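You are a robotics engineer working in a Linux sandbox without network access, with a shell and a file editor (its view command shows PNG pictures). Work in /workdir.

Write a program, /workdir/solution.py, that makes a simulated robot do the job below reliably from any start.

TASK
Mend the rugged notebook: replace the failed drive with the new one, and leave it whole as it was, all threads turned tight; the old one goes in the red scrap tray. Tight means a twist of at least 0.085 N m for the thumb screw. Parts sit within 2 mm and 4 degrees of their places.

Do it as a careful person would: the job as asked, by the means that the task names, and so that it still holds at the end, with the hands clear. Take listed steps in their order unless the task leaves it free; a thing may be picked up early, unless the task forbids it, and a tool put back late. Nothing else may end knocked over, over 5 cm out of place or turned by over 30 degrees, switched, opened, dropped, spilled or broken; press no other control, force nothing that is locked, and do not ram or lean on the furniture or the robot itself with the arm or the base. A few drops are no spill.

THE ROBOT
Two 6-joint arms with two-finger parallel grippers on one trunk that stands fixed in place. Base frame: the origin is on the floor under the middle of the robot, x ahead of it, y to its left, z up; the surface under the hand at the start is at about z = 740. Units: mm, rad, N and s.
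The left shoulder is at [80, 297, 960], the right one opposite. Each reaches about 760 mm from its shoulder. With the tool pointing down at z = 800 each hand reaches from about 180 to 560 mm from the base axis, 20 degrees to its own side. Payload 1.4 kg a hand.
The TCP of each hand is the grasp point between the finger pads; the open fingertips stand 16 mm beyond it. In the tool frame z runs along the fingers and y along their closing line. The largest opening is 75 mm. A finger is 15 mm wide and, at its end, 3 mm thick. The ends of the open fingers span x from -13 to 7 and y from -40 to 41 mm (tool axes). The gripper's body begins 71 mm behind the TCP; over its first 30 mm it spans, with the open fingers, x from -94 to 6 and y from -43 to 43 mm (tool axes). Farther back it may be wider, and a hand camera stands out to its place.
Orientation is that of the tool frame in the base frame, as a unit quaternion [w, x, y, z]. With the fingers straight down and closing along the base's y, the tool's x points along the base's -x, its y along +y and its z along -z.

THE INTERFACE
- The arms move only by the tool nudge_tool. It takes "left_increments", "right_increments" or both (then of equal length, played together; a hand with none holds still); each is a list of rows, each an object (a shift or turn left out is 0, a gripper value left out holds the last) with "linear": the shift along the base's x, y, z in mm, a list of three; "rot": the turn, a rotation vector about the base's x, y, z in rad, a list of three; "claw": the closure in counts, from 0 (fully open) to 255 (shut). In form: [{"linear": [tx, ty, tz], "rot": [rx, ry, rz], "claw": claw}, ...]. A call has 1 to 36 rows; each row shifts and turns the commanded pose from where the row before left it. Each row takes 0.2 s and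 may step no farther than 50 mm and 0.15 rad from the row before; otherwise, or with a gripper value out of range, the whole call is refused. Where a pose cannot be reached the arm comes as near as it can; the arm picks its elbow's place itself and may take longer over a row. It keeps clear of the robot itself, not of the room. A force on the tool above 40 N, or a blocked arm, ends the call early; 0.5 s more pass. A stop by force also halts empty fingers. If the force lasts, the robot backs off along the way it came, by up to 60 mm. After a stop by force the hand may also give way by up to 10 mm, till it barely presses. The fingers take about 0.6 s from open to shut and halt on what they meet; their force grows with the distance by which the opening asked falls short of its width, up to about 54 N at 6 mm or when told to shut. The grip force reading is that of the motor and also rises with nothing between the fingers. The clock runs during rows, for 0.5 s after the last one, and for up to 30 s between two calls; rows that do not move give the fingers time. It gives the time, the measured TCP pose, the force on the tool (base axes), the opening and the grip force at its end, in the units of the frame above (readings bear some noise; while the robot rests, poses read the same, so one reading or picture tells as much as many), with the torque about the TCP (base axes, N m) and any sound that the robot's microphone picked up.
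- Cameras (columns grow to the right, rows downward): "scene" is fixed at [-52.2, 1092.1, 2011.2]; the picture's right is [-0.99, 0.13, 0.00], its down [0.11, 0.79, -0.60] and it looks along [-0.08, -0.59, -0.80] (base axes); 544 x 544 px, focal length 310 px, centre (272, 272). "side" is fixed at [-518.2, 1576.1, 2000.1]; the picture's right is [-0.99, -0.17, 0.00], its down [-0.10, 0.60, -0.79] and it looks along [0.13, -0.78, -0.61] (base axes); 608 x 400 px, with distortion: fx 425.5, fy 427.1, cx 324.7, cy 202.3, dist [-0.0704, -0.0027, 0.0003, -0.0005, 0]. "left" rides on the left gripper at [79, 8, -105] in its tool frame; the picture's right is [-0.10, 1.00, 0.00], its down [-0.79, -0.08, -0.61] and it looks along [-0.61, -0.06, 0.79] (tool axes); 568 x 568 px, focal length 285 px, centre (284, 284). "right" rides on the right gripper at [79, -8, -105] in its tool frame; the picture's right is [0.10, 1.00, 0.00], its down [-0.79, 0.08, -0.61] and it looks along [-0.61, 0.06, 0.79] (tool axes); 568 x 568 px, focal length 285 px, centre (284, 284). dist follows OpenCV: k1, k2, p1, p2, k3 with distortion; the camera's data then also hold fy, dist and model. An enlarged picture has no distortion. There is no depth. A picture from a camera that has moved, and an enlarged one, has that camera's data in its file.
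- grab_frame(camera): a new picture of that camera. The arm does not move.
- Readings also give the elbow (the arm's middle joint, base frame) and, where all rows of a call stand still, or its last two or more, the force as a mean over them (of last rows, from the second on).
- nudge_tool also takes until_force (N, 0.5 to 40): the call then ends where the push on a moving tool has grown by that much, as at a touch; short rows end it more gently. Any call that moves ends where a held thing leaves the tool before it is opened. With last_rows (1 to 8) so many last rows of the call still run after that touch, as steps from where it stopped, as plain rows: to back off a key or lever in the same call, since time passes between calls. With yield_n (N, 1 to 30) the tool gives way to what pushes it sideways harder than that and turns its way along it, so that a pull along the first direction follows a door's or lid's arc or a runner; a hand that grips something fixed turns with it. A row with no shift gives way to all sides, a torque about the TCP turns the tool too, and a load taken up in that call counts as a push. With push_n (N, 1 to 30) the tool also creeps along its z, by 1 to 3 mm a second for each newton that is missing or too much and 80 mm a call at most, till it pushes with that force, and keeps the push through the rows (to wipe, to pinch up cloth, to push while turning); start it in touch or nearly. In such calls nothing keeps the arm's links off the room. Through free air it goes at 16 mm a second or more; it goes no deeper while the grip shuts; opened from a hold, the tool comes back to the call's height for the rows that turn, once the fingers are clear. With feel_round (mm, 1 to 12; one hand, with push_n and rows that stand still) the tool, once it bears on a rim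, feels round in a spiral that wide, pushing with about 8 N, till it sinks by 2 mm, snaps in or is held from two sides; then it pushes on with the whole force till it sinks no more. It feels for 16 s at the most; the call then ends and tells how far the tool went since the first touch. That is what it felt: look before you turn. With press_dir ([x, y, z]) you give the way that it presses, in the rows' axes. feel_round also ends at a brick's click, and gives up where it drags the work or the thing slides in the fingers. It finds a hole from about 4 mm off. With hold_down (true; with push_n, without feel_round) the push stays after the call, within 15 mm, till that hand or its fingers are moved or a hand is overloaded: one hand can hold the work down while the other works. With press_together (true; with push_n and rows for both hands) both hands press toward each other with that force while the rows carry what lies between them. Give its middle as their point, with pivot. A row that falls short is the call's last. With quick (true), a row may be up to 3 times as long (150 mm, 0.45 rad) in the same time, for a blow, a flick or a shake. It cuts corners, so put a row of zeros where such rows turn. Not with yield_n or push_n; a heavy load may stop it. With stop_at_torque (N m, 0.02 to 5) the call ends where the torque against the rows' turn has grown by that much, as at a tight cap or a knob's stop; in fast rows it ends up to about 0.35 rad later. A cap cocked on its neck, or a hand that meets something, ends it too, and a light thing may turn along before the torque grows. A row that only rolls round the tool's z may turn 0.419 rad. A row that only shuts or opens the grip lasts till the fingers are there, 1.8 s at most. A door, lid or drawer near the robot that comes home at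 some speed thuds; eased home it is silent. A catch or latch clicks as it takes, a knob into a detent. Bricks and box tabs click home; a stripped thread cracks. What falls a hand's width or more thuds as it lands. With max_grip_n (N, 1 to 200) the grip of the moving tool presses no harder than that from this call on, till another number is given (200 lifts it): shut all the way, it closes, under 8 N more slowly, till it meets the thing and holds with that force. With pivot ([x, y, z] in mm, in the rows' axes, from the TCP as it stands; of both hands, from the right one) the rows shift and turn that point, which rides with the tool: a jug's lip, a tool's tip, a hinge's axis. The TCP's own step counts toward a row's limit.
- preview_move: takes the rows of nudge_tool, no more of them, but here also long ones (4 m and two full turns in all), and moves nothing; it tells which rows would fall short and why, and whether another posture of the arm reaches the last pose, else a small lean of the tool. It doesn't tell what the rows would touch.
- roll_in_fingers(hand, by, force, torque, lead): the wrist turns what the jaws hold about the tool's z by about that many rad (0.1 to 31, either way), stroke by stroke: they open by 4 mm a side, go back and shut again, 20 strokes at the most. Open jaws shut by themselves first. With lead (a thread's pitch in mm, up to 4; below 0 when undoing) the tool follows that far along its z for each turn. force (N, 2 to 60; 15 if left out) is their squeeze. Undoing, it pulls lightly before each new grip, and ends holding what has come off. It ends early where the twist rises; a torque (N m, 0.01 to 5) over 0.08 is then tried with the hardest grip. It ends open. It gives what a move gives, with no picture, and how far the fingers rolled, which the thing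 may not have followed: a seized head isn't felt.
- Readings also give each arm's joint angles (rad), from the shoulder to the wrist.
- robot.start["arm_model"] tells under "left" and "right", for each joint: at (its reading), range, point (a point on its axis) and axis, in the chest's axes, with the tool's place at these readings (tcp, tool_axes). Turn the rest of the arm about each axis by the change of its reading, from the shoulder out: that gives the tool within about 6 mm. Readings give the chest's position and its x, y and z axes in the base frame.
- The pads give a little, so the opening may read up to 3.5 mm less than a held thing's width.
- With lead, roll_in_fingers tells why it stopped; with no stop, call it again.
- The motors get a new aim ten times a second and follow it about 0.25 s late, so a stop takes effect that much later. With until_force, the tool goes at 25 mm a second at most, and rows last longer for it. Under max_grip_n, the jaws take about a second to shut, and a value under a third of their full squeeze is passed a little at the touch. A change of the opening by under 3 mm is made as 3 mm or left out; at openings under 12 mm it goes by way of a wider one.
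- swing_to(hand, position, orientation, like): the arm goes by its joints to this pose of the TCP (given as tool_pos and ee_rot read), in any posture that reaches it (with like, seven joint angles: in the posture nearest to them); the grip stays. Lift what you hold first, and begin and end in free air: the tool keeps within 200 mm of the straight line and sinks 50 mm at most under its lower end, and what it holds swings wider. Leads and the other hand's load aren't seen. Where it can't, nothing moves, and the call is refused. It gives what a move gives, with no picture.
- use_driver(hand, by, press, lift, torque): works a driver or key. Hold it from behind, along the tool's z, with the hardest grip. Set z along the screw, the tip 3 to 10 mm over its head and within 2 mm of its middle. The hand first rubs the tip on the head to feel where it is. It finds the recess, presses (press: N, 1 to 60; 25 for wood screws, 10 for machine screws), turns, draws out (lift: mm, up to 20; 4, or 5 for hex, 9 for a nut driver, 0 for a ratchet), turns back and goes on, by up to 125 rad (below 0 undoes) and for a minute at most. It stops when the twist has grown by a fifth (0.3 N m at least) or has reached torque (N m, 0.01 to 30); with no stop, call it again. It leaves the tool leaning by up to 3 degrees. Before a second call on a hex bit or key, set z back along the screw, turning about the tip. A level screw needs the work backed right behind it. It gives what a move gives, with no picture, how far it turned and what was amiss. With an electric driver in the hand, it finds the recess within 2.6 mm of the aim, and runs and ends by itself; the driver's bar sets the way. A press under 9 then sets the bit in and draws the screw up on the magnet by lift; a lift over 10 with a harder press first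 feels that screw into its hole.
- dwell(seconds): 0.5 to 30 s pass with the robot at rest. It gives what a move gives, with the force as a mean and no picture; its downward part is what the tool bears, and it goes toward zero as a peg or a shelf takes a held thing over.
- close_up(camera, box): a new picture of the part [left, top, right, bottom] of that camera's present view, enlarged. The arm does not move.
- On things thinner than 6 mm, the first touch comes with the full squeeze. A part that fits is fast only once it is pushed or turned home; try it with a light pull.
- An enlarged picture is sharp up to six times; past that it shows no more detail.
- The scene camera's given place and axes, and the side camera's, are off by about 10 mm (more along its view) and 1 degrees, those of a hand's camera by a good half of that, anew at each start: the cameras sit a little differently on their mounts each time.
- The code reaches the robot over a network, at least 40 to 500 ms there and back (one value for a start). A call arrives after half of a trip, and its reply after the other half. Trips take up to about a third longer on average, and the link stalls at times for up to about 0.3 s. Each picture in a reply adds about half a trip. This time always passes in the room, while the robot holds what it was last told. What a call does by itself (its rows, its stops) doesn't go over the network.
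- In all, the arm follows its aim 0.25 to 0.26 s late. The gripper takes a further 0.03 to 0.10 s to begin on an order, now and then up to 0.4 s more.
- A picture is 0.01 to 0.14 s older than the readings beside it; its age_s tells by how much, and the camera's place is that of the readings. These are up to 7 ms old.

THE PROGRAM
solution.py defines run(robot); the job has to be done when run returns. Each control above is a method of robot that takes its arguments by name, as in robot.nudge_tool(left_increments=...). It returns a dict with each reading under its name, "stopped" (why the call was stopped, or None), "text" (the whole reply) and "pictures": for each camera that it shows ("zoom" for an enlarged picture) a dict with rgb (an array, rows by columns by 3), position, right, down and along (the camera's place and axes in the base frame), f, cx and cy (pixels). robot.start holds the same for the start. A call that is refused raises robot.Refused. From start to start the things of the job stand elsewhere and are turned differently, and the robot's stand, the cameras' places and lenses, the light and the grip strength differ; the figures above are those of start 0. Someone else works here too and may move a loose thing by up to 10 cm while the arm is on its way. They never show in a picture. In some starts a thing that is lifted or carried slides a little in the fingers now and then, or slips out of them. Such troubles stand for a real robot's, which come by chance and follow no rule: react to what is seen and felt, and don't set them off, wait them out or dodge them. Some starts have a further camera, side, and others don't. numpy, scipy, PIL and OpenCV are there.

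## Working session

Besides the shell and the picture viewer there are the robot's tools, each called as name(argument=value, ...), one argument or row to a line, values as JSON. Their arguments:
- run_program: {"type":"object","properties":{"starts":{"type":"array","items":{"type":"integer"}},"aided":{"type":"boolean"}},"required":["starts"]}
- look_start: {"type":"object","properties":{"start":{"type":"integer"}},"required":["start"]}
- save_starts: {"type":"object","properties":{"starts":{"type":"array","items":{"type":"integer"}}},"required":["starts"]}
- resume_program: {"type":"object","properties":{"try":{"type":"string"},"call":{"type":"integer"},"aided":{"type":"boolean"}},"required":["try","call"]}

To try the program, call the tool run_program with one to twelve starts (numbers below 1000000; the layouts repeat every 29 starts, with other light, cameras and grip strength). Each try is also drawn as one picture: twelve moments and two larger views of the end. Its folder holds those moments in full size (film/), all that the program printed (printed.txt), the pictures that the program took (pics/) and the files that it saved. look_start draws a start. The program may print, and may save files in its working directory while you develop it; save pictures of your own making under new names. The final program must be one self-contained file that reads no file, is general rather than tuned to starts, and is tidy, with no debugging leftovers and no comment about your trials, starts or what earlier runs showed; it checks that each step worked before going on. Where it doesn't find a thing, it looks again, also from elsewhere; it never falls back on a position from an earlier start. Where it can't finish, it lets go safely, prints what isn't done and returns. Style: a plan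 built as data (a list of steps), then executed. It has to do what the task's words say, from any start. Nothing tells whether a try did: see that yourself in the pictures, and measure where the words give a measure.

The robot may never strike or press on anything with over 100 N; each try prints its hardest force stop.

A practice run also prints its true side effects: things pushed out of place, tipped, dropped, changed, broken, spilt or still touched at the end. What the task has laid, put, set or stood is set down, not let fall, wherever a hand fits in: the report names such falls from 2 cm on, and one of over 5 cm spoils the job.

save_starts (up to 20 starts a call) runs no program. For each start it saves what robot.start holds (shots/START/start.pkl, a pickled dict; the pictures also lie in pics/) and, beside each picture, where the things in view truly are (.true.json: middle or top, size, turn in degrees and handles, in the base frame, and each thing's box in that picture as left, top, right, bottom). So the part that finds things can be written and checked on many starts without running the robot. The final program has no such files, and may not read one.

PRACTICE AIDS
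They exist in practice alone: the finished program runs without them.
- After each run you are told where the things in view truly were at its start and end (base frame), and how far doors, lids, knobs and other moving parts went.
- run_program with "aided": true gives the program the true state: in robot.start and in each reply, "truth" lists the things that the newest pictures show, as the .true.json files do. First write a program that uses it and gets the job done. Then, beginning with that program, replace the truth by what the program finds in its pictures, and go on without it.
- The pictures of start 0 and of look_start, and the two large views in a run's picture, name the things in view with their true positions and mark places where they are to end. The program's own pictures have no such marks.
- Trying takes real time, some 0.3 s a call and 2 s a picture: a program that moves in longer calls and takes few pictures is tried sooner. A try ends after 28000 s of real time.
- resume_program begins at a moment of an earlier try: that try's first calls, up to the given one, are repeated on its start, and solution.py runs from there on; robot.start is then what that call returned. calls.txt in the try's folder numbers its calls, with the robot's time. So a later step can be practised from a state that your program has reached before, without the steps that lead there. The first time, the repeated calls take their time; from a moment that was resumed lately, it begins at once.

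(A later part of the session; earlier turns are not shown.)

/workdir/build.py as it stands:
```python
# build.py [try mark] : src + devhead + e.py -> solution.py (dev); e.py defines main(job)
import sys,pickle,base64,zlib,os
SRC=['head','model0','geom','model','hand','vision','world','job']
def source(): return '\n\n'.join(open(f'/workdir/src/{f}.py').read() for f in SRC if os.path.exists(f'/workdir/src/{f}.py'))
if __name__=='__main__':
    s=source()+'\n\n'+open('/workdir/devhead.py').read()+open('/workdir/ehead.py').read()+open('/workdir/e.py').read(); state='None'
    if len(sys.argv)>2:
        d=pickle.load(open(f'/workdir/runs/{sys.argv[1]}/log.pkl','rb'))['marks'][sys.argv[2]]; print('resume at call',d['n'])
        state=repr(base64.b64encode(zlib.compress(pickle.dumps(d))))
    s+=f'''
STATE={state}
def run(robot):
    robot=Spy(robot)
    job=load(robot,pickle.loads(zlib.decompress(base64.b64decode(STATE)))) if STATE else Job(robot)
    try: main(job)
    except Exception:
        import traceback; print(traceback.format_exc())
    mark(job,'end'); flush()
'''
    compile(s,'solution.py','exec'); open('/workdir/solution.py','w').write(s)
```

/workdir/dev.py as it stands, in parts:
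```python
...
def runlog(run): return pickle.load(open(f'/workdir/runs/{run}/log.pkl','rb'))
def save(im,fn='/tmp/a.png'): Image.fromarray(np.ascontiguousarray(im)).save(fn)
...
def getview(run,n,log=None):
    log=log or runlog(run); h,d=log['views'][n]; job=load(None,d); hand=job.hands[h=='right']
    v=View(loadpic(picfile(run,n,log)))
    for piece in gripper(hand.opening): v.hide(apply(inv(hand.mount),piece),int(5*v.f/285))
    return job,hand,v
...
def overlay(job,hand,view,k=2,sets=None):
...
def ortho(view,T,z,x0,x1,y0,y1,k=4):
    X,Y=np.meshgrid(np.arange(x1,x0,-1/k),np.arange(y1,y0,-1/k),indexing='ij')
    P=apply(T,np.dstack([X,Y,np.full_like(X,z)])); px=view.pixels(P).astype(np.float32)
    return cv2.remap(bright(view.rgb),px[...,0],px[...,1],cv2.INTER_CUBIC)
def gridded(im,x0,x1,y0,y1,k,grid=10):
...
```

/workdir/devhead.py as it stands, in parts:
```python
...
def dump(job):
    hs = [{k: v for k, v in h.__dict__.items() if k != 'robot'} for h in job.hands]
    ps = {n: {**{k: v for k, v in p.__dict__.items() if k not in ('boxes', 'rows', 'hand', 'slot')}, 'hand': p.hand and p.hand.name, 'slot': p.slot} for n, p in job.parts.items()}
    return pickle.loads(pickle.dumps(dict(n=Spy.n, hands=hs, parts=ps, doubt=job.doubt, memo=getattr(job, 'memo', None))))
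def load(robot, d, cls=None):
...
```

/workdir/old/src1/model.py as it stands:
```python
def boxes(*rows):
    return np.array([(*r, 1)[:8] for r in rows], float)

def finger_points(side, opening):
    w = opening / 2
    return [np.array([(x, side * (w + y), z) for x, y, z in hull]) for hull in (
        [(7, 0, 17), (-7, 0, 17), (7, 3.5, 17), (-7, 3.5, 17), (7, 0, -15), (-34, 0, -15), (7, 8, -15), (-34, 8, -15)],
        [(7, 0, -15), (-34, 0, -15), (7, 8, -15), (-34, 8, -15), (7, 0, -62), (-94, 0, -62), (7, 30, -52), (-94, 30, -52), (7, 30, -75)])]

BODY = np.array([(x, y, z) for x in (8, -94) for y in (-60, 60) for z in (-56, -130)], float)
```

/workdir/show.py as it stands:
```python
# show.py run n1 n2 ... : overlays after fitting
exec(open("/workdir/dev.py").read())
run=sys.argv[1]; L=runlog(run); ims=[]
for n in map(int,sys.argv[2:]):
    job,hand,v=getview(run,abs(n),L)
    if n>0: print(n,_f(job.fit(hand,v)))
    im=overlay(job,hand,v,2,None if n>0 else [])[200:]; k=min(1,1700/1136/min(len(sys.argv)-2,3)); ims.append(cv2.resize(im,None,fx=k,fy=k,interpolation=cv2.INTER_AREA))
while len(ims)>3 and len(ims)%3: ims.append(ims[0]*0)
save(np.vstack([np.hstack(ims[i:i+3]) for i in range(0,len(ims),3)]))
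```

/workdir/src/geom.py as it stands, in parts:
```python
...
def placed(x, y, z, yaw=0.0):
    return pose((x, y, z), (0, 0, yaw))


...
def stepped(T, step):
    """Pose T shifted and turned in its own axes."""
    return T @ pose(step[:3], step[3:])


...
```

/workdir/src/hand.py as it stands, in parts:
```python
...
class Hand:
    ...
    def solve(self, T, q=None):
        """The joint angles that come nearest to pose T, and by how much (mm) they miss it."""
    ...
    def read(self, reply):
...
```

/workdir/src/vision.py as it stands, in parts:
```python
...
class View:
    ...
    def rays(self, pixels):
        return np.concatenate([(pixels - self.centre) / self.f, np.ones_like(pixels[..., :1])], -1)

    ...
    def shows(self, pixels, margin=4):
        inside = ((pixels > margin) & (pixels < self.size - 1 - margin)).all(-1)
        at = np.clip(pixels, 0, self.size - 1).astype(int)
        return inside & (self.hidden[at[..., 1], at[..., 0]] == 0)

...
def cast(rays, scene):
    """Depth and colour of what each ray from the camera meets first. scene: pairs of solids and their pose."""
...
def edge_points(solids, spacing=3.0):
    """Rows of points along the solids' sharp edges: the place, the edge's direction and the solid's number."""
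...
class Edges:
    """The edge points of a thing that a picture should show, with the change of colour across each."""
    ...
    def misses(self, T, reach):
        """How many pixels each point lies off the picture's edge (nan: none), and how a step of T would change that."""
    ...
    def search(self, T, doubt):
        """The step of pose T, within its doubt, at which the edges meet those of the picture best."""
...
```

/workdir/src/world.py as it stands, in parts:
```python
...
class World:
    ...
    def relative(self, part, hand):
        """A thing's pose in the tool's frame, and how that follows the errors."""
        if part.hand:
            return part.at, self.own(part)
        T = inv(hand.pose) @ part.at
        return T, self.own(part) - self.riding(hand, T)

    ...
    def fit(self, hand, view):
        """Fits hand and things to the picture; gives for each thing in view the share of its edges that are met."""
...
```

View /tmp/a.png

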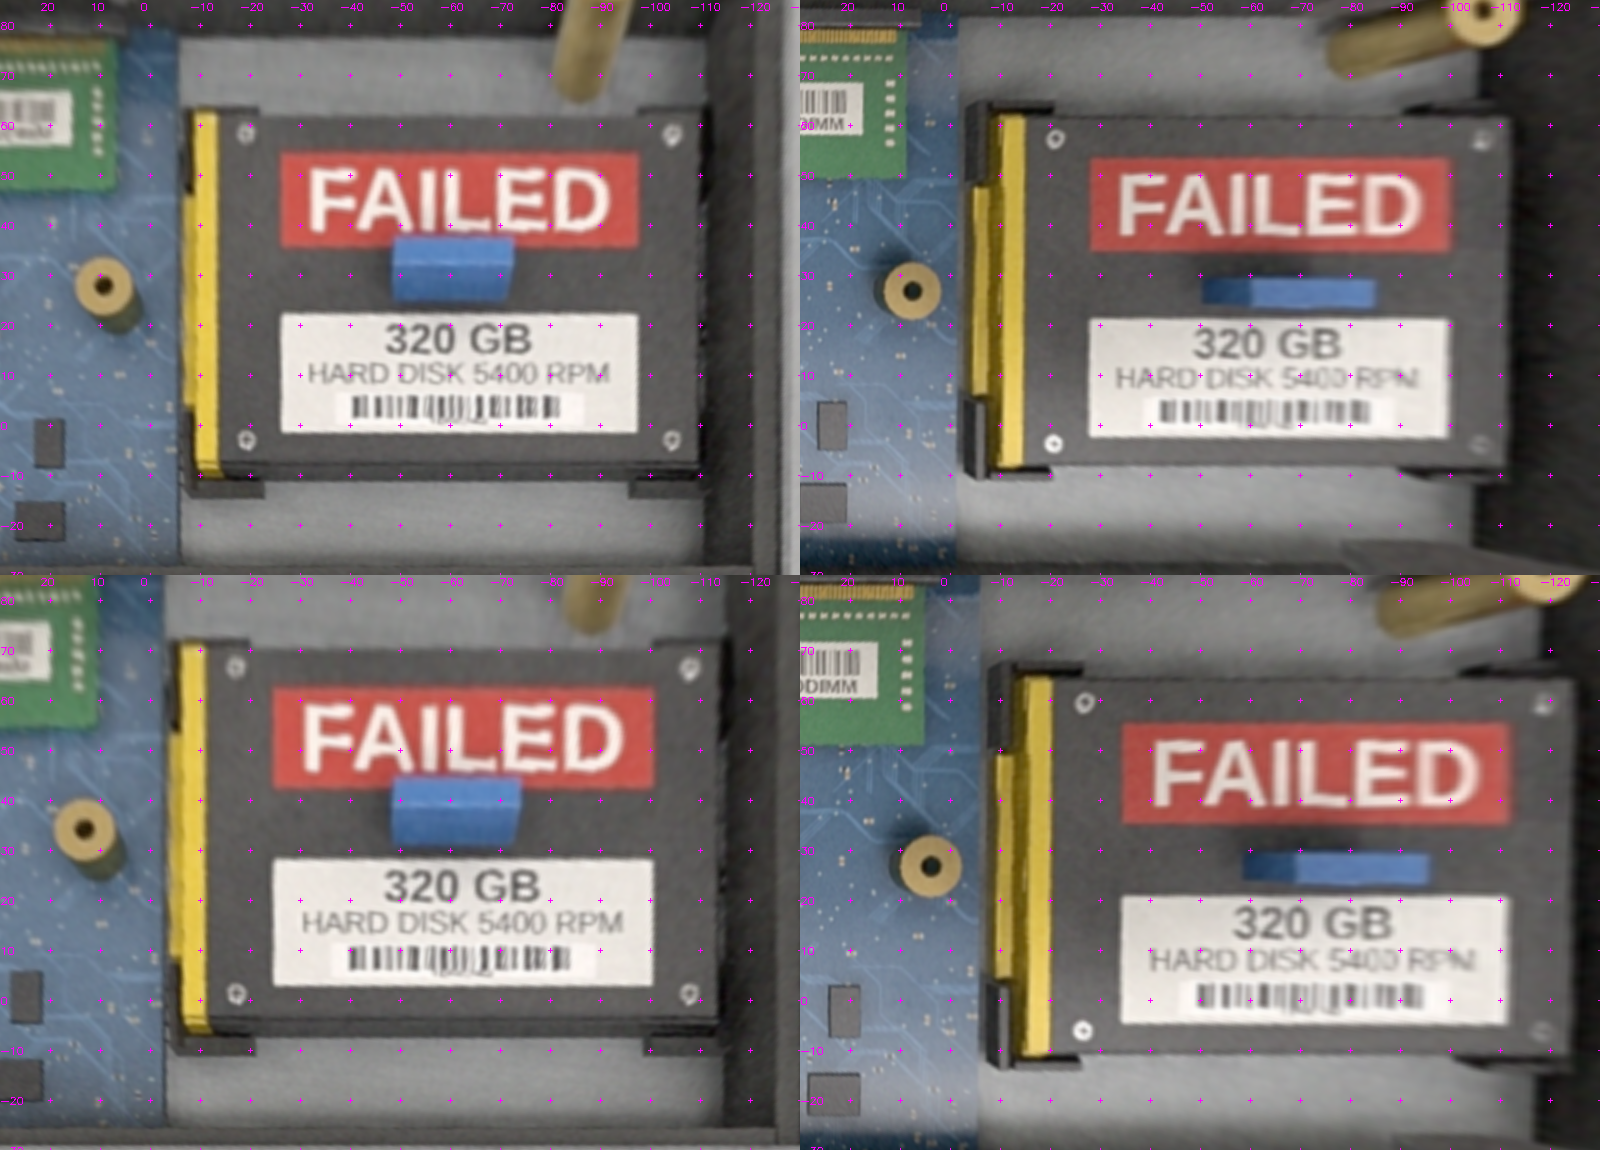

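```bash
cd /workdir && cat > /tmp/o.py <<'EOF'
exec(open("/workdir/dev.py").read())
ims=[]
for run,n,z in (('022_start1',299,22),('022_start1',299,47.6)):
    job,hand,v=getview(run,n); job.fit(hand,v)
    T=inv(hand.mount)@job.relative(job.parts['notebook'],hand)[0]
    if z<30: ims.append(gridded(ortho(v,T,z,-50,100,-150,150,k=5),-50,100,-150,150,5))
job,hand,v=getview('024_start1',427); job.fit(hand,v)
T=inv(hand.mount)@job.relative(job.parts['notebook'],hand)[0]
ims.append(gridded(ortho(v,T,47.6,-135,-15,-150,150,k=5),-135,-15,-150,150,5))
save(np.vstack(ims))
EOF
python /tmp/o.py
```

```text
(no output)
```

View /tmp/a.png

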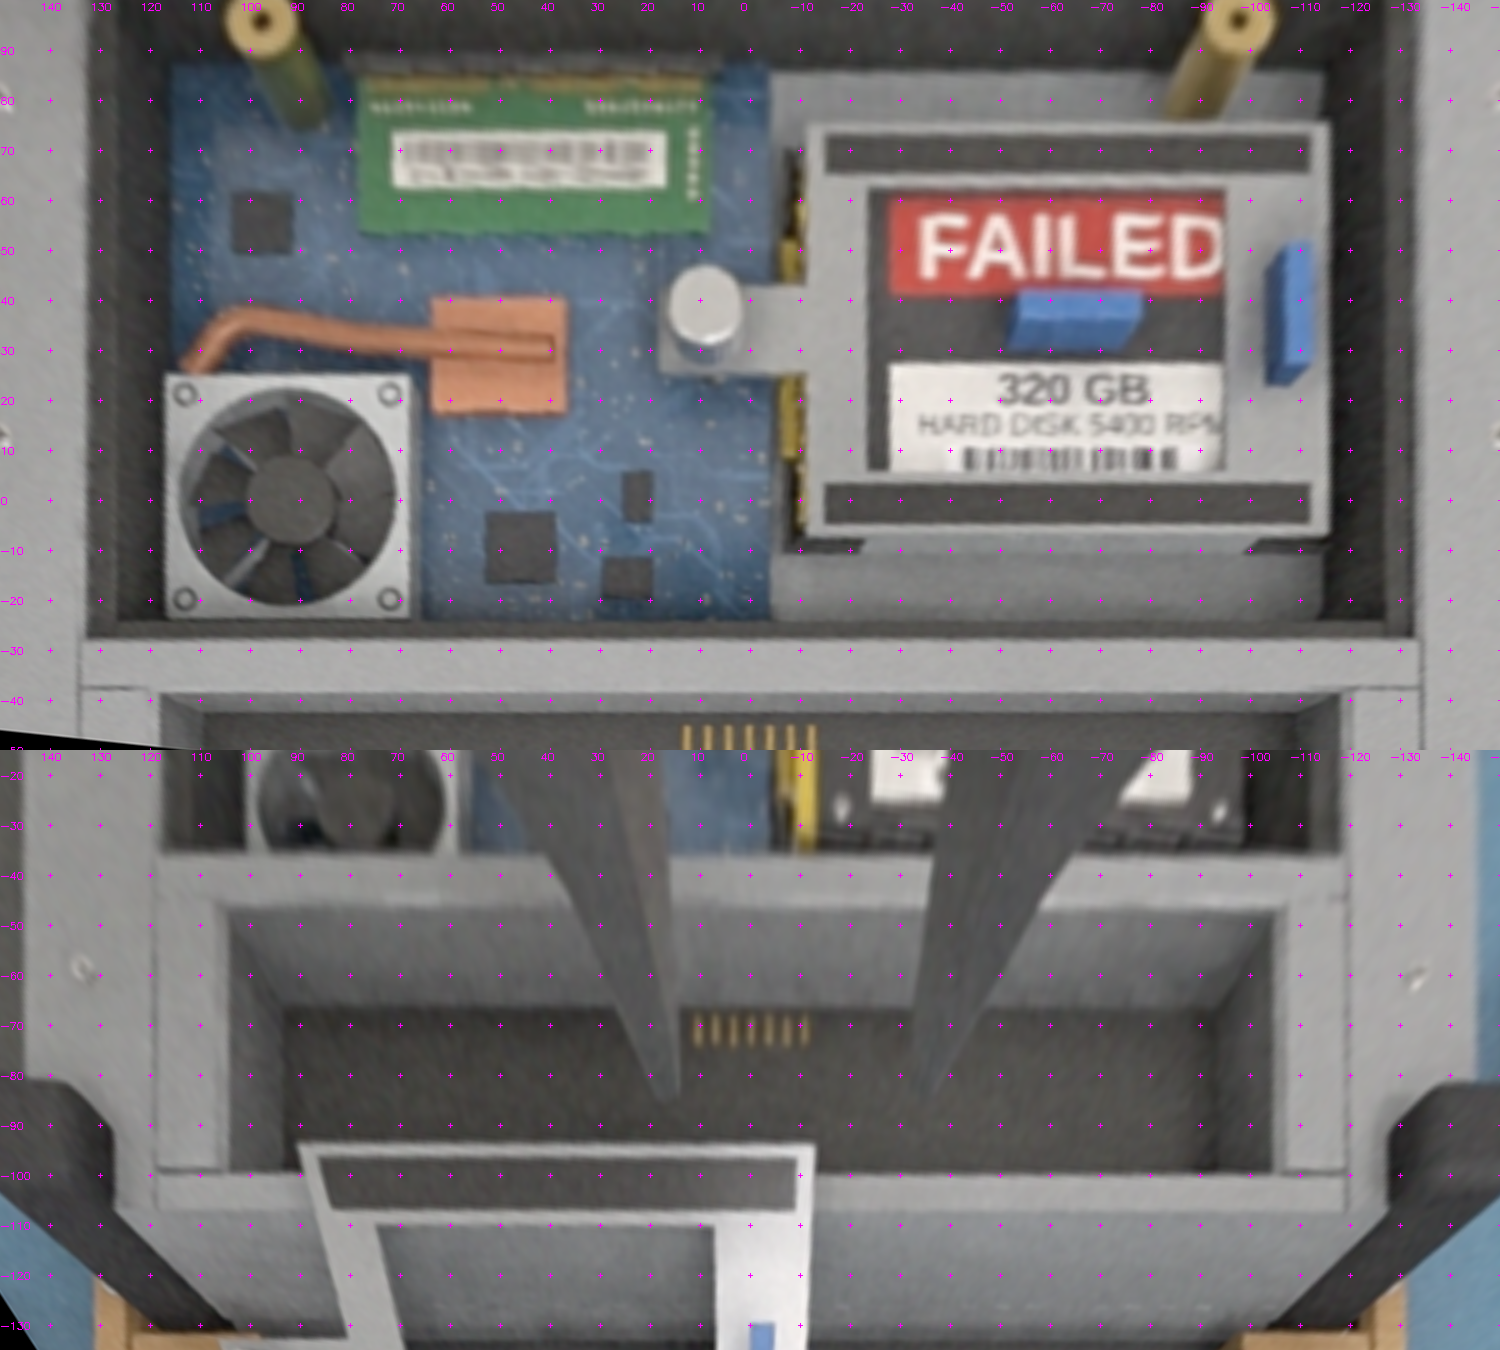

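```bash
cd /workdir && python show.py 025_start1 -451 -455 -457 -459 -463 -465
```

```text
(no output)
```

View /tmp/a.png

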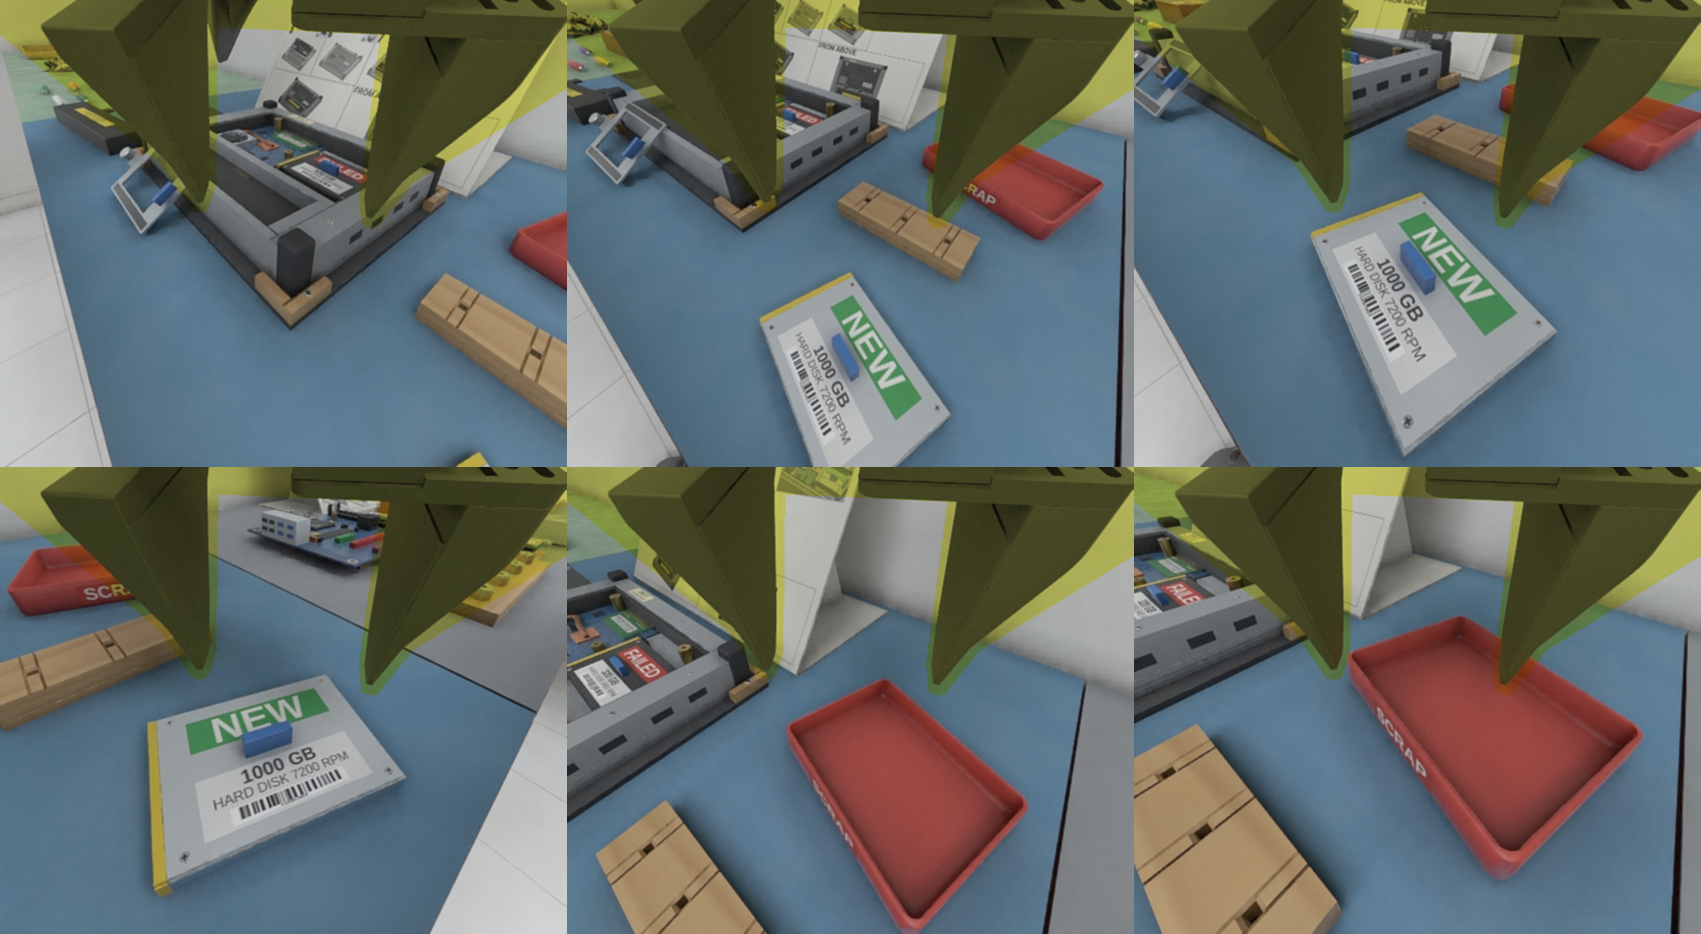

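```bash
cd /workdir && cat > model.tpl <<'EOF'
# ---------------------------------------------------------------- the things, as boxes

BENCH = 740.0
MAT, ALLOY, DARK, BLACK = (68, 108, 142), (132, 135, 142), (62, 63, 62), (36, 36, 38)
WHITE, CREAM, YELLOW, WOOD, RED = (200, 200, 198), (212, 202, 158), (215, 185, 45), (180, 130, 80), (165, 45, 42)
STEEL, BEIGE, BRASS, COPPER = (175, 175, 175), (150, 138, 125), (180, 145, 75), (185, 105, 62)
BOARD, GREEN, BLUE = (55, 82, 118), (50, 115, 62), (58, 108, 180)
SOFT, SHARP, ROUND = 0, 1, 2
SIDES = (1, -1)


def box(x, y, z, colour, edges=SHARP):
    """A number for x or y stands for plus and minus it; one for z for a flat label."""
    x, y = (span if np.ndim(span) else (-span, span) for span in (x, y))
    return [*sorted(x), *sorted(y), *(z if np.ndim(z) else (z, z + 0.002)), *colour, edges]


def disc(x, y, radius, z, colour):
    return box((x - radius, x + radius), (y - radius, y + radius), z, colour, ROUND)


def frame(inner, outer, z, colour):
    """Four walls between two rectangles, each given by its half sides."""
    return [wall for s in SIDES for wall in (box(outer[0], (s * inner[1], s * outer[1]), z, colour),
                                             box((s * inner[0], s * outer[0]), inner[1], z, colour))]


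def corners(inner, outer, begin, z, colour):
    """Four angles between two rectangles."""
    return [wall for a, b in product(SIDES, SIDES) for wall in (
        box((a * begin[0], a * outer[0]), (b * inner[1], b * outer[1]), z, colour),
        box((a * inner[0], a * outer[0]), (b * begin[1], b * inner[1]), z, colour))]


def shifted(boxes, offset):
    return np.array(boxes, float) + np.r_[np.repeat(offset, 2), np.zeros(4)]


def drive(body, label):
    return [box($dw=35, ($dy0=-50, $dys=45), (0, $dh=9.6), body), box($dw, ($dys, $dy1=50), (0, $dh), YELLOW),
            box($dtw=2.7, $dtl=11, ($dh, $dth=19.8), BLUE), box(($dlx0=9, $dlx1=27), ($dly0=-37, $dly1=34), $dh, label),
            box(($dwx0=-28, $dwx1=-5), ($dly0, $dly1), $dh, WHITE)]


SHAPES = {name: np.array(boxes, float) for name, boxes in {
    "bench": [box(2000, 2000, (-20, 0), MAT, SOFT)],
    "notebook": [
        *shifted(frame(($rx=62.5, $ry=119.7), (66, 130), (6, $rim=47.6), ALLOY), ($cx=26.2, 0, 0)),
        *(box($nx=107, (s * 130, s * $ny=145.2), (6, $rim), ALLOY) for s in SIDES),
        *(box(x, 130, (6, $rim), ALLOY) for x in ((92, $nx), ($bx1=-44.2, -39.7), (-$nx, $bx0=-100))),
        *(box(($bx0, $bx1), (s * $by=107.2, s * 130), (6, $rim), ALLOY) for s in SIDES),
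        box(($bx0, $bx1), $by, (6, $bz=28), DARK), box(($jx0=90.6, $jx1=104), ($jy0=37, $jy1=83.2), $rim, CREAM),
        *(box((a * 90.5, a * 109.5), (b * 128.5, b * 147.5), (6, 56), BLACK, SOFT) for a, b in product(SIDES, SIDES)),
        box($mx=118, $my=156, (0, 6), BLACK), *corners(($wx0=110, $wy0=148), ($wx1=119, $wy1=157), ($wx2=80, $wy2=118), (6, $wz=14), WOOD),
        *shifted(frame(($lx=57, $ly=114), ($rx, $ry), (6, $lz=43), BLACK), ($cx, 0, 0)),
        box((-32, 84), ($py=-4, 115), (6, $pz=21.5), BOARD), box((-32, 84), (-115, $py), (6, $pz), ALLOY),
        box(($gx0=52, $gx1=81), ($gy0=7, $gy1=77), $gz=23, GREEN), box(($hx0=61.5, $hx1=72.5), ($hy0=15.5, $hy1=70), $gz, WHITE),
        box(($kx0=16, $kx1=38), ($ky0=35, $ky1=62), ($pz, $kz=24), COPPER), box((23, 31), (38, 110), (24, 28), COPPER, SOFT),
        box(($fx0=-26, $fx1=20), ($fy0=65, $fy1=112), ($pz, $fz=30), ALLOY), disc($fx=-3, $fy=88.5, $fr=20.5, $fz, DARK),
        *(disc($sx=76.2, s * $sy=88, $pr=6, ($pz, $lz), BRASS) for s in SIDES), disc($cx, $iy=8, $pr, ($pz, $iz=31.5), BRASS),
        *shifted([*corners(($qx0=36, $qy0=51), ($qx1=38, $qy1=53), ($qx2=21, $qy2=37), ($pz, $qz=26), BLACK),
                  box($qx2, ($qy0, $qy1), ($pz, $qzy=25), YELLOW)], ($cx, $dy=-60, 0))],
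    "cover": [
        box($cw=61, $cl=118, (0, $ch=4.6), DARK), box(($clx0=-37.2, $clx1=-14.8), ($cly0=-100.1, $cly1=-43.8), $ch, WHITE),
        box($hw=5.9, $hl=31.6, ($ch, $hh=13.2), BLACK), box((-50, -12), (62, 112), $ch, DARK, SOFT),
        *(disc(50, s * $sy, $wr=8.5, $ch, BEIGE) for s in SIDES)],
    "battery": [
        box($bw=26, $bl=105, (0, $bh=27.8), DARK), box($blw=7.3, $bll=60.2, $bh, YELLOW),
        *(box(($bw, $btx=46), (s * $bty0=36.1, s * $bty1=54), ($btz0=19.8, $btz1=23.4), DARK) for s in SIDES)],
    "caddy": [
        *(box((s * $aw0=27, s * $aw=38.5), ($ay0=-49.5, $ay1=49.5), (11, $ah=13), ALLOY) for s in SIDES),
        *(box($aw0, y, (11, $ah), ALLOY) for y in (($ay0, $awy0=-30), ($awy1=38, $ay1))),
        *(box((s * 36.5, s * $aw), $ask=35, (0, 11), ALLOY) for s in SIDES),
        *(box((s * $as0=29.3, s * $as1=36.7), $asl=46, $ah, DARK) for s in SIDES),
        box($atw=8.3, ($ay1, $aty=77), (11, $ah), ALLOY), box($abw=11, ($aby0=-43, $aby1=-38), ($ah, $abh=21), BLUE)],
    "old drive": drive(DARK, RED),
    "new drive": drive((160, 165, 172), GREEN),
    "tray": [*frame(($tx0=51.5, $ty0=71.5), ($tx1=55, $ty1=75), (0, $tz=25), RED), box(52, 72, (0, 4), RED, SOFT)],
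    **{name: [disc(0, 0, $sr=7, (0, $sh=7.6), STEEL)] for name in ("left screw", "right screw", "inner screw")},
}.items()}
SEATS = {"cover": placed($cx, 0, 43), "battery": placed($bx=-72, 0, 28), "caddy": placed($cx, $dy, 21),
         "old drive": placed($cx, $dy, 21), "new drive": placed($cx, $dy, 21), "inner screw": placed($cx, $iy, 21 + $ah),
         "left screw": placed($sx, $sy, 43 + $ch), "right screw": placed($sx, -$sy, 43 + $ch)}


def gripper(opening):
    """The corners of the convex pieces of the gripper, in the tool's frame."""
    tip = [(x, y, z) for x, wide, z in ((7, 3.5, 17), (-7, 3.5, 17), (7, 8, -15), (-34, 8, -15)) for y in (0, wide)]
    root = tip[4:] + [(7, 0, -70), (-80, 0, -70), (7, 38, -66), (7, 38, -72)]
    fingers = [(np.array(piece) + [0, opening / 2, 0]) * [1, side, 1] for piece in (tip, root) for side in SIDES]
    return fingers + [np.array(list(product((7, -94), (55, -55), (-65, -130))), float)]
EOF
cat > tpl.py <<'EOF'
import re
RX=re.compile(r'\$([a-z][a-z0-9]*)(=(-?[\d.]*\d))?')
def read():
    t=open('/workdir/model.tpl').read(); return t,{m[1]:float(m[3]) for m in RX.finditer(t) if m[3]}
def fill(t,P,nd=None): return RX.sub(lambda m: (f'{round(P[m[1]],nd):g}' if nd else f'({P[m[1]]!r})'),t)
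def write(P=None):
    t,P0=read(); P=P or P0
    open('/workdir/model.tpl','w').write(RX.sub(lambda m: f'${m[1]}={round(P[m[1]],1):g}' if m[3] else m[0],t))
    open('/workdir/src/model.py','w').write(fill(t,P,1))
if __name__=='__main__': write()
EOF
python tpl.py
cat > ba.py <<'EOF'
exec(open("/workdir/dev.py").read())
import tpl
def model(t,P):
    g=dict(np=np,product=product,placed=placed); exec(tpl.fill(t,{k:float(v) for k,v in P.items()}),g)
    def boxes(names):
        if len(names)==1: return g['SHAPES'][names[0]]
        return np.vstack([g['shifted'](g['SHAPES'][n],g['SEATS'][n][:3,3] if n in g['SEATS'] else np.zeros(3)) for n in names])
    return boxes
def sets(B,o):
    scene=[(B(n),T) for n,T in o['T'].items()]+[(B(('bench',)),o['bench'])]
    return {n:Edges(o['v'],edge_points(B(n)),T,scene) for n,T in o['T'].items()}
def bundle(obs,free,rounds=(4,3,2,2,1.5,1.5),prior=2.0,P=None):
    t,P0=tpl.read(); P=dict(P or P0); groups={n for o in obs for n in o['T']}
    B=model(t,P); dB=[]
    for k in free:
        M=model(t,{**P,k:P[k]+.01}); dB.append({n:(M(n)-B(n))*100 for n in groups})
    for reach in rounds:
        B=model(t,P); keys=[(i,n) for i,o in enumerate(obs) for n in o['T']]; N=len(free)+6*len(keys); H=np.zeros((N,N)); g=np.zeros(N); tot=good=0
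        for i,o in enumerate(obs):
            o['met']=[]
            for n,e in sets(B,o).items():
                if len(e.points)<5: continue
                T=o['T'][n]; m,S=e.misses(T,reach); ok=np.isfinite(m); tot+=len(m); good+=(np.abs(m[ok])<.6).sum(); o['met'].append(round(float((np.abs(m[ok])<1).sum()/len(m)),2))
                own=e.owners.astype(int); bx=B(n); lo,hi=bx[own,0:6:2],bx[own,1:6:2]; fr=np.clip((e.points-lo)/np.maximum(hi-lo,1e-6),0,1)
                J=np.zeros((len(m),N))
                for j,d in enumerate(dB):
                    d=d[n][own]; J[:,j]=((d[:,0:6:2]*(1-fr)+d[:,1:6:2]*fr)*S[:,:3]).sum(1)
                c=len(free)+6*keys.index((i,n)); J[:,c:c+6]=S/[1,1,1,100,100,100]
                J,m=J[ok],m[ok]; w=1/(1+(m/(reach/3))**2)**2; H+=J.T*w@J; g+=J.T*w@m
        H+=np.diag(np.r_[np.full(len(free),1/prior**2),np.full(6*len(keys),.02)]); d=np.linalg.solve(H,g)
        for j,k in enumerate(free): P[k]+=d[j]
        for j,(i,n) in enumerate(keys): obs[i]['T'][n]=stepped(obs[i]['T'][n],d[len(free)+6*j:][:6]/[1,1,1,100,100,100])
        print(f'{good}/{tot}',end=' ')
    sd=np.sqrt(np.diag(inv(H))); print()
    if free: print(' '.join(f'{k}={P[k]:.1f}'+(f'({sd[j]:.1f})' if sd[j]>.25 else '') for j,k in enumerate(free)))
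    return P
def picture(obs,P=None,k=1.5,cols=2):
    t,P0=tpl.read(); B=model(t,P or P0)
    ims=[overlay(None,None,o['v'],k,[(e,o['T'][n]) for n,e in sets(B,o).items()])[int(150*k):] for o in obs]
    while len(ims)%cols: ims.append(ims[0]*0)
    save(np.vstack([np.hstack(ims[i:i+cols]) for i in range(0,len(ims),cols)]))
def colours(obs,P=None):
    t,P0=tpl.read(); B=model(t,P or P0); out={}
    for o in obs:
        v=o['v']; px=np.stack(np.meshgrid(np.arange(5,563,4.),np.arange(5,563,4.)),-1).reshape(-1,2); px=px[v.shows(px)]
        d,c=cast(v.rays(px),[(B(n),T) for n,T in o['T'].items()]+[(B(('bench',)),o['bench'])]); real=v.colours(px); ok=np.isfinite(c[:,0])&(d<330); c,real=c[ok],real[ok]
        gain=np.exp(np.median(np.log(real+1)-np.log(c),0))
        for u in np.unique(c,axis=0):
            w=(c==u).all(1)
            if w.sum()>8: out.setdefault(tuple(np.round(u).astype(int).tolist()),[]).append(np.median(real[w],0)/gain)
    for u,l in out.items(): print(u,len(l),np.round(np.median(l,0)).astype(int),end='; ')
def observe(run,n,groups,doubt=(3,3,3,.02,.02,.02),log=None):
    job,hand,v=getview(run,n,log); cam=inv(hand.mount)@inv(hand.pose); o=dict(v=v,name=(run,n),bench=cam@placed(0,0,BENCH),T={})
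    for names,T in groups.items(): o['T'][names]=cam@(T if T is not None else job.parts[names[0]].pose)
    t,P=tpl.read(); B=model(t,P)
    for _ in range(2):
        for nm,e in sets(B,o).items():
            if len(e.points)>10: o['T'][nm]=stepped(o['T'][nm],e.search(o['T'][nm],np.diag(np.square(doubt))))
        doubt=np.array(doubt)/3
    return o
EOF
cat > /tmp/o.py <<'EOF'
exec(open("/workdir/ba.py").read())
A=('notebook','caddy','old drive','inner screw'); Bq=('notebook','old drive'); C=('notebook','cover','battery','left screw','right screw')
obs=[]
L=runlog('022_start1'); obs+=[observe('022_start1',n,{A:None},log=L) for n in (299,302,305,308,311,314,317,320)]
L=runlog('024_start1'); obs+=[observe('024_start1',n,{Bq:None},log=L) for n in (435,437,439,441,448,427,431)]
L=runlog('010_start1'); print(list(L['views'])); obs+=[observe('010_start1',n,{C:None},log=L) for n in list(L['views'])[1:4]]
bundle(obs,[],(4,3,2)); print([o['met'] for o in obs])
pickle.dump(obs,open('/tmp/obs.pkl','wb'))
picture([obs[i] for i in (0,2,8,13)],k=1.6)
EOF
python /tmp/o.py
```

```text
[10, 12, 14, 17, 25, 44, 61, 77]
6351/20296 7270/20288 7802/20270 
[[0.58], [0.54], [0.64], [0.57], [0.57], [0.55], [0.53], [0.5], [0.5], [0.46], [0.52], [0.47], [0.4], [0.53], [0.55], [0.65], [0.85], [0.89]]
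```

View /tmp/a.png

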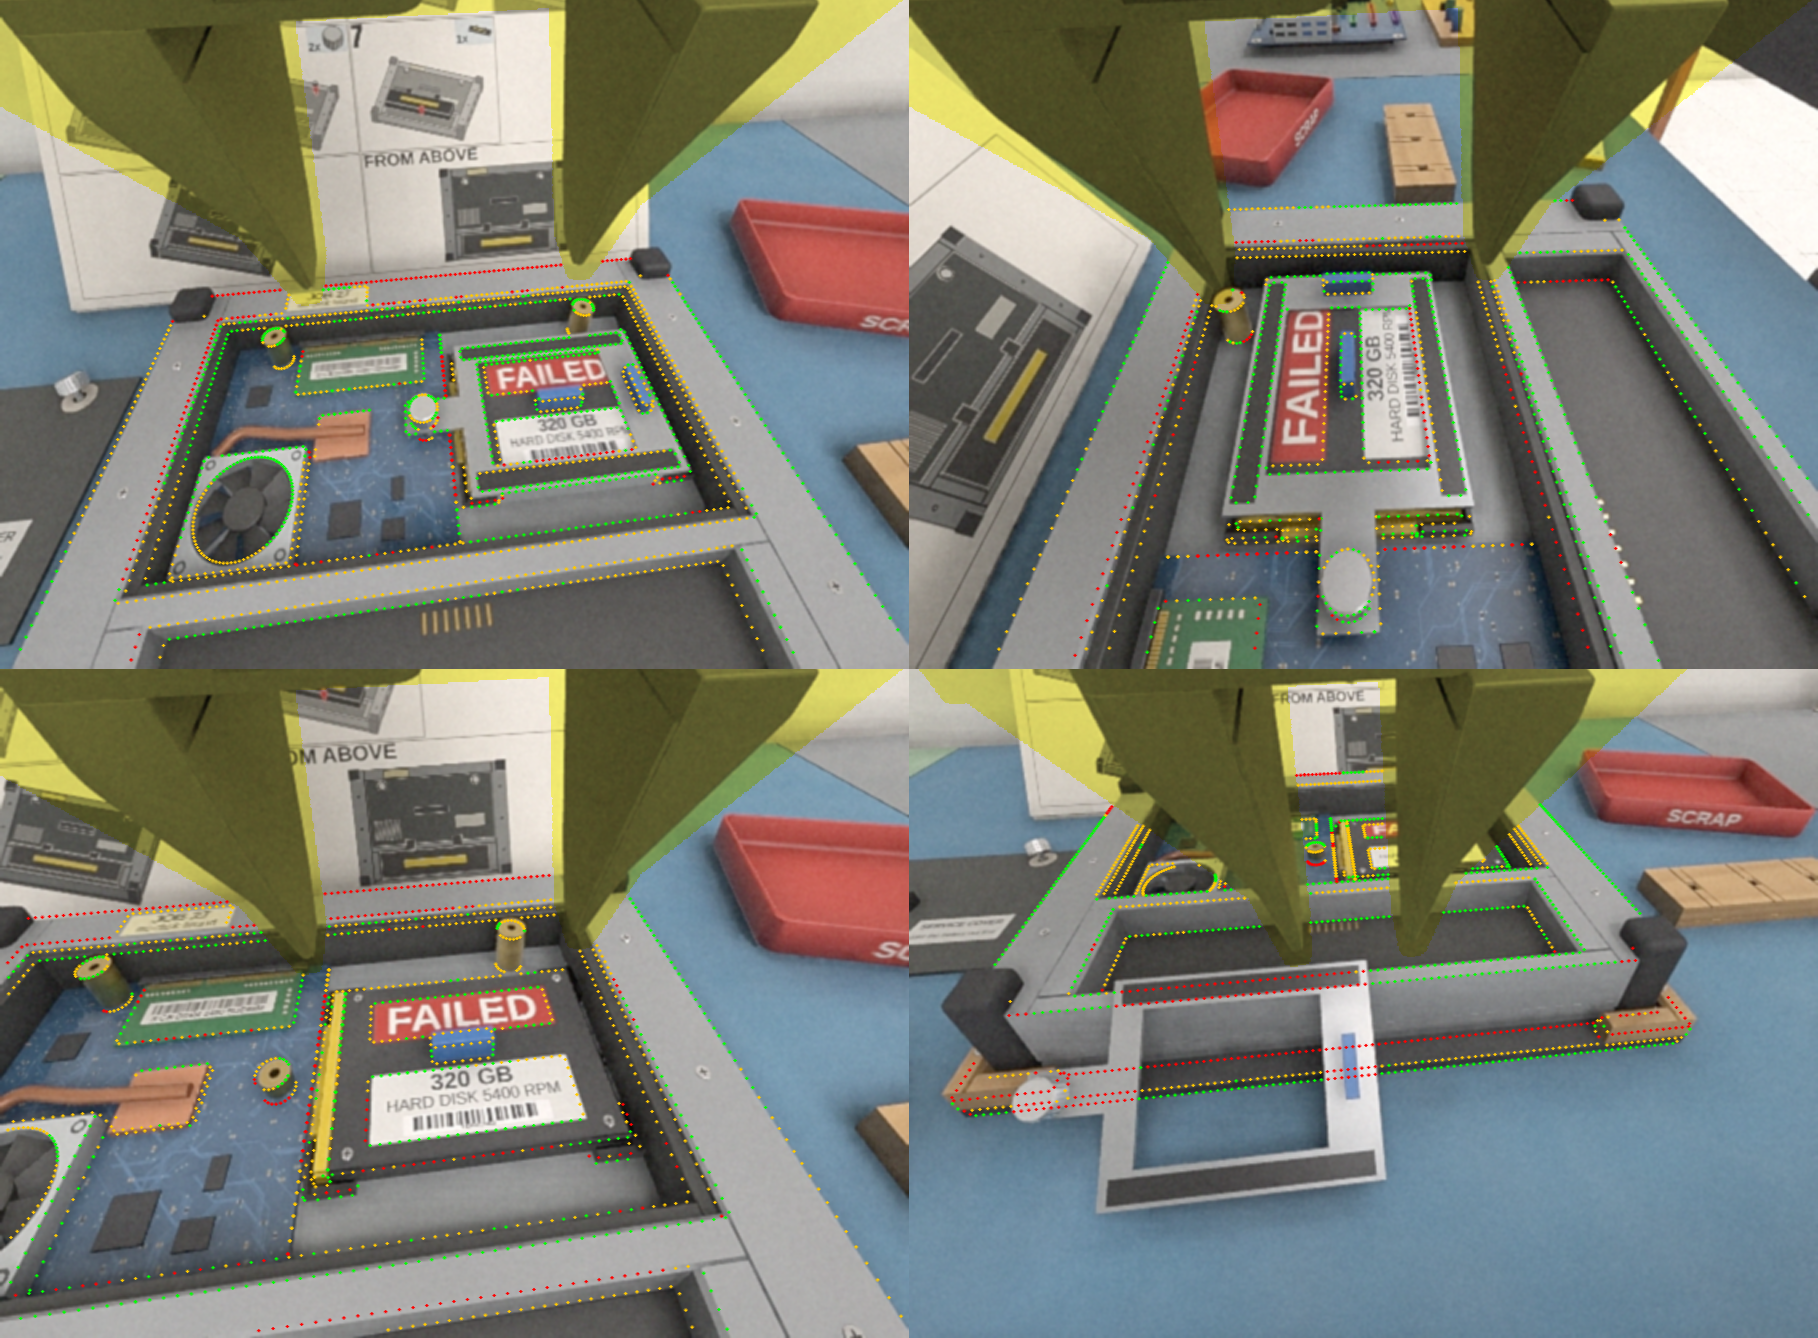

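```bash
cd /workdir && python - <<'EOF'
s=open('model.tpl').read()
s=s.replace("""        box($mx=118,""","""        box((135, 330), (-170, 250), (0, 1), WHITE, SOFT), box($mx=118,""").replace("BLACK), *corners(($wx0","BLACK),\n        *corners(($wx0")
open('model.tpl','w').write(s)
EOF
python tpl.py; cat > /tmp/o.py <<'EOF'
exec(open("/workdir/ba.py").read())
obs=pickle.load(open('/tmp/obs.pkl','rb'))
A=('notebook','caddy','old drive','inner screw'); Bq=('notebook','old drive'); C=('notebook','cover','battery','left screw','right screw')
L=runlog('025_start1')
nb=placed(435,165,740); nd=placed(290,-130,740,np.radians(-20)); tr=placed(548,-148,740,np.radians(-17))
job,hand,v=getview('025_start1',449,L); print(job.parts['notebook'].at[:3,3], hand.error)
def obsR(n,groups):
    job,hand,v=getview('025_start1',n,L); hand.error=hand.error*0
    cam=inv(hand.mount)@inv(hand.pose); o=dict(v=v,name=n,bench=cam@placed(0,0,BENCH),T={k:cam@T for k,T in groups.items()})
    t,P=tpl.read(); B=model(t,P)
    for sc in (1,.5,.2):
        for nm,e in sets(B,o).items():
            if len(e.points)>10: o['T'][nm]=stepped(o['T'][nm],e.search(o['T'][nm],np.diag(np.square(np.array([10,10,8,.04,.04,.04])*sc))))
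    return o
ND=('new drive',); TR=('tray',)
R=[obsR(449,{Bq:nb}),obsR(451,{Bq:nb}),obsR(453,{Bq:nb}),obsR(455,{Bq:nb,ND:nd}),obsR(457,{ND:nd}),obsR(459,{ND:nd}),obsR(463,{Bq:nb,TR:tr}),obsR(465,{TR:tr}),obsR(467,{TR:tr}),obsR(469,{TR:tr}),obsR(471,{Bq:nb})]
bundle(R,[],(6,4,3,2)); print([o['met'] for o in R])
pickle.dump(R,open('/tmp/obsR.pkl','wb'))
picture([R[i] for i in (1,2,3,5,6,8)],k=1.1,cols=3)
EOF
python /tmp/o.py
```

```text
[428.15 164.91 740.06] [0. 0. 0. 0. 0. 0. 0. 0. 0. 0. 0. 0. 0. 0. 0.]
2422/6444 2835/6533 2945/6531 3040/6518 
[[0.57], [0.63], [0.47], [0.51, 0.83], [0.74], [0.65], [0.72, 0.56], [0.42], [0.59], [0.59], [0.6]]
```

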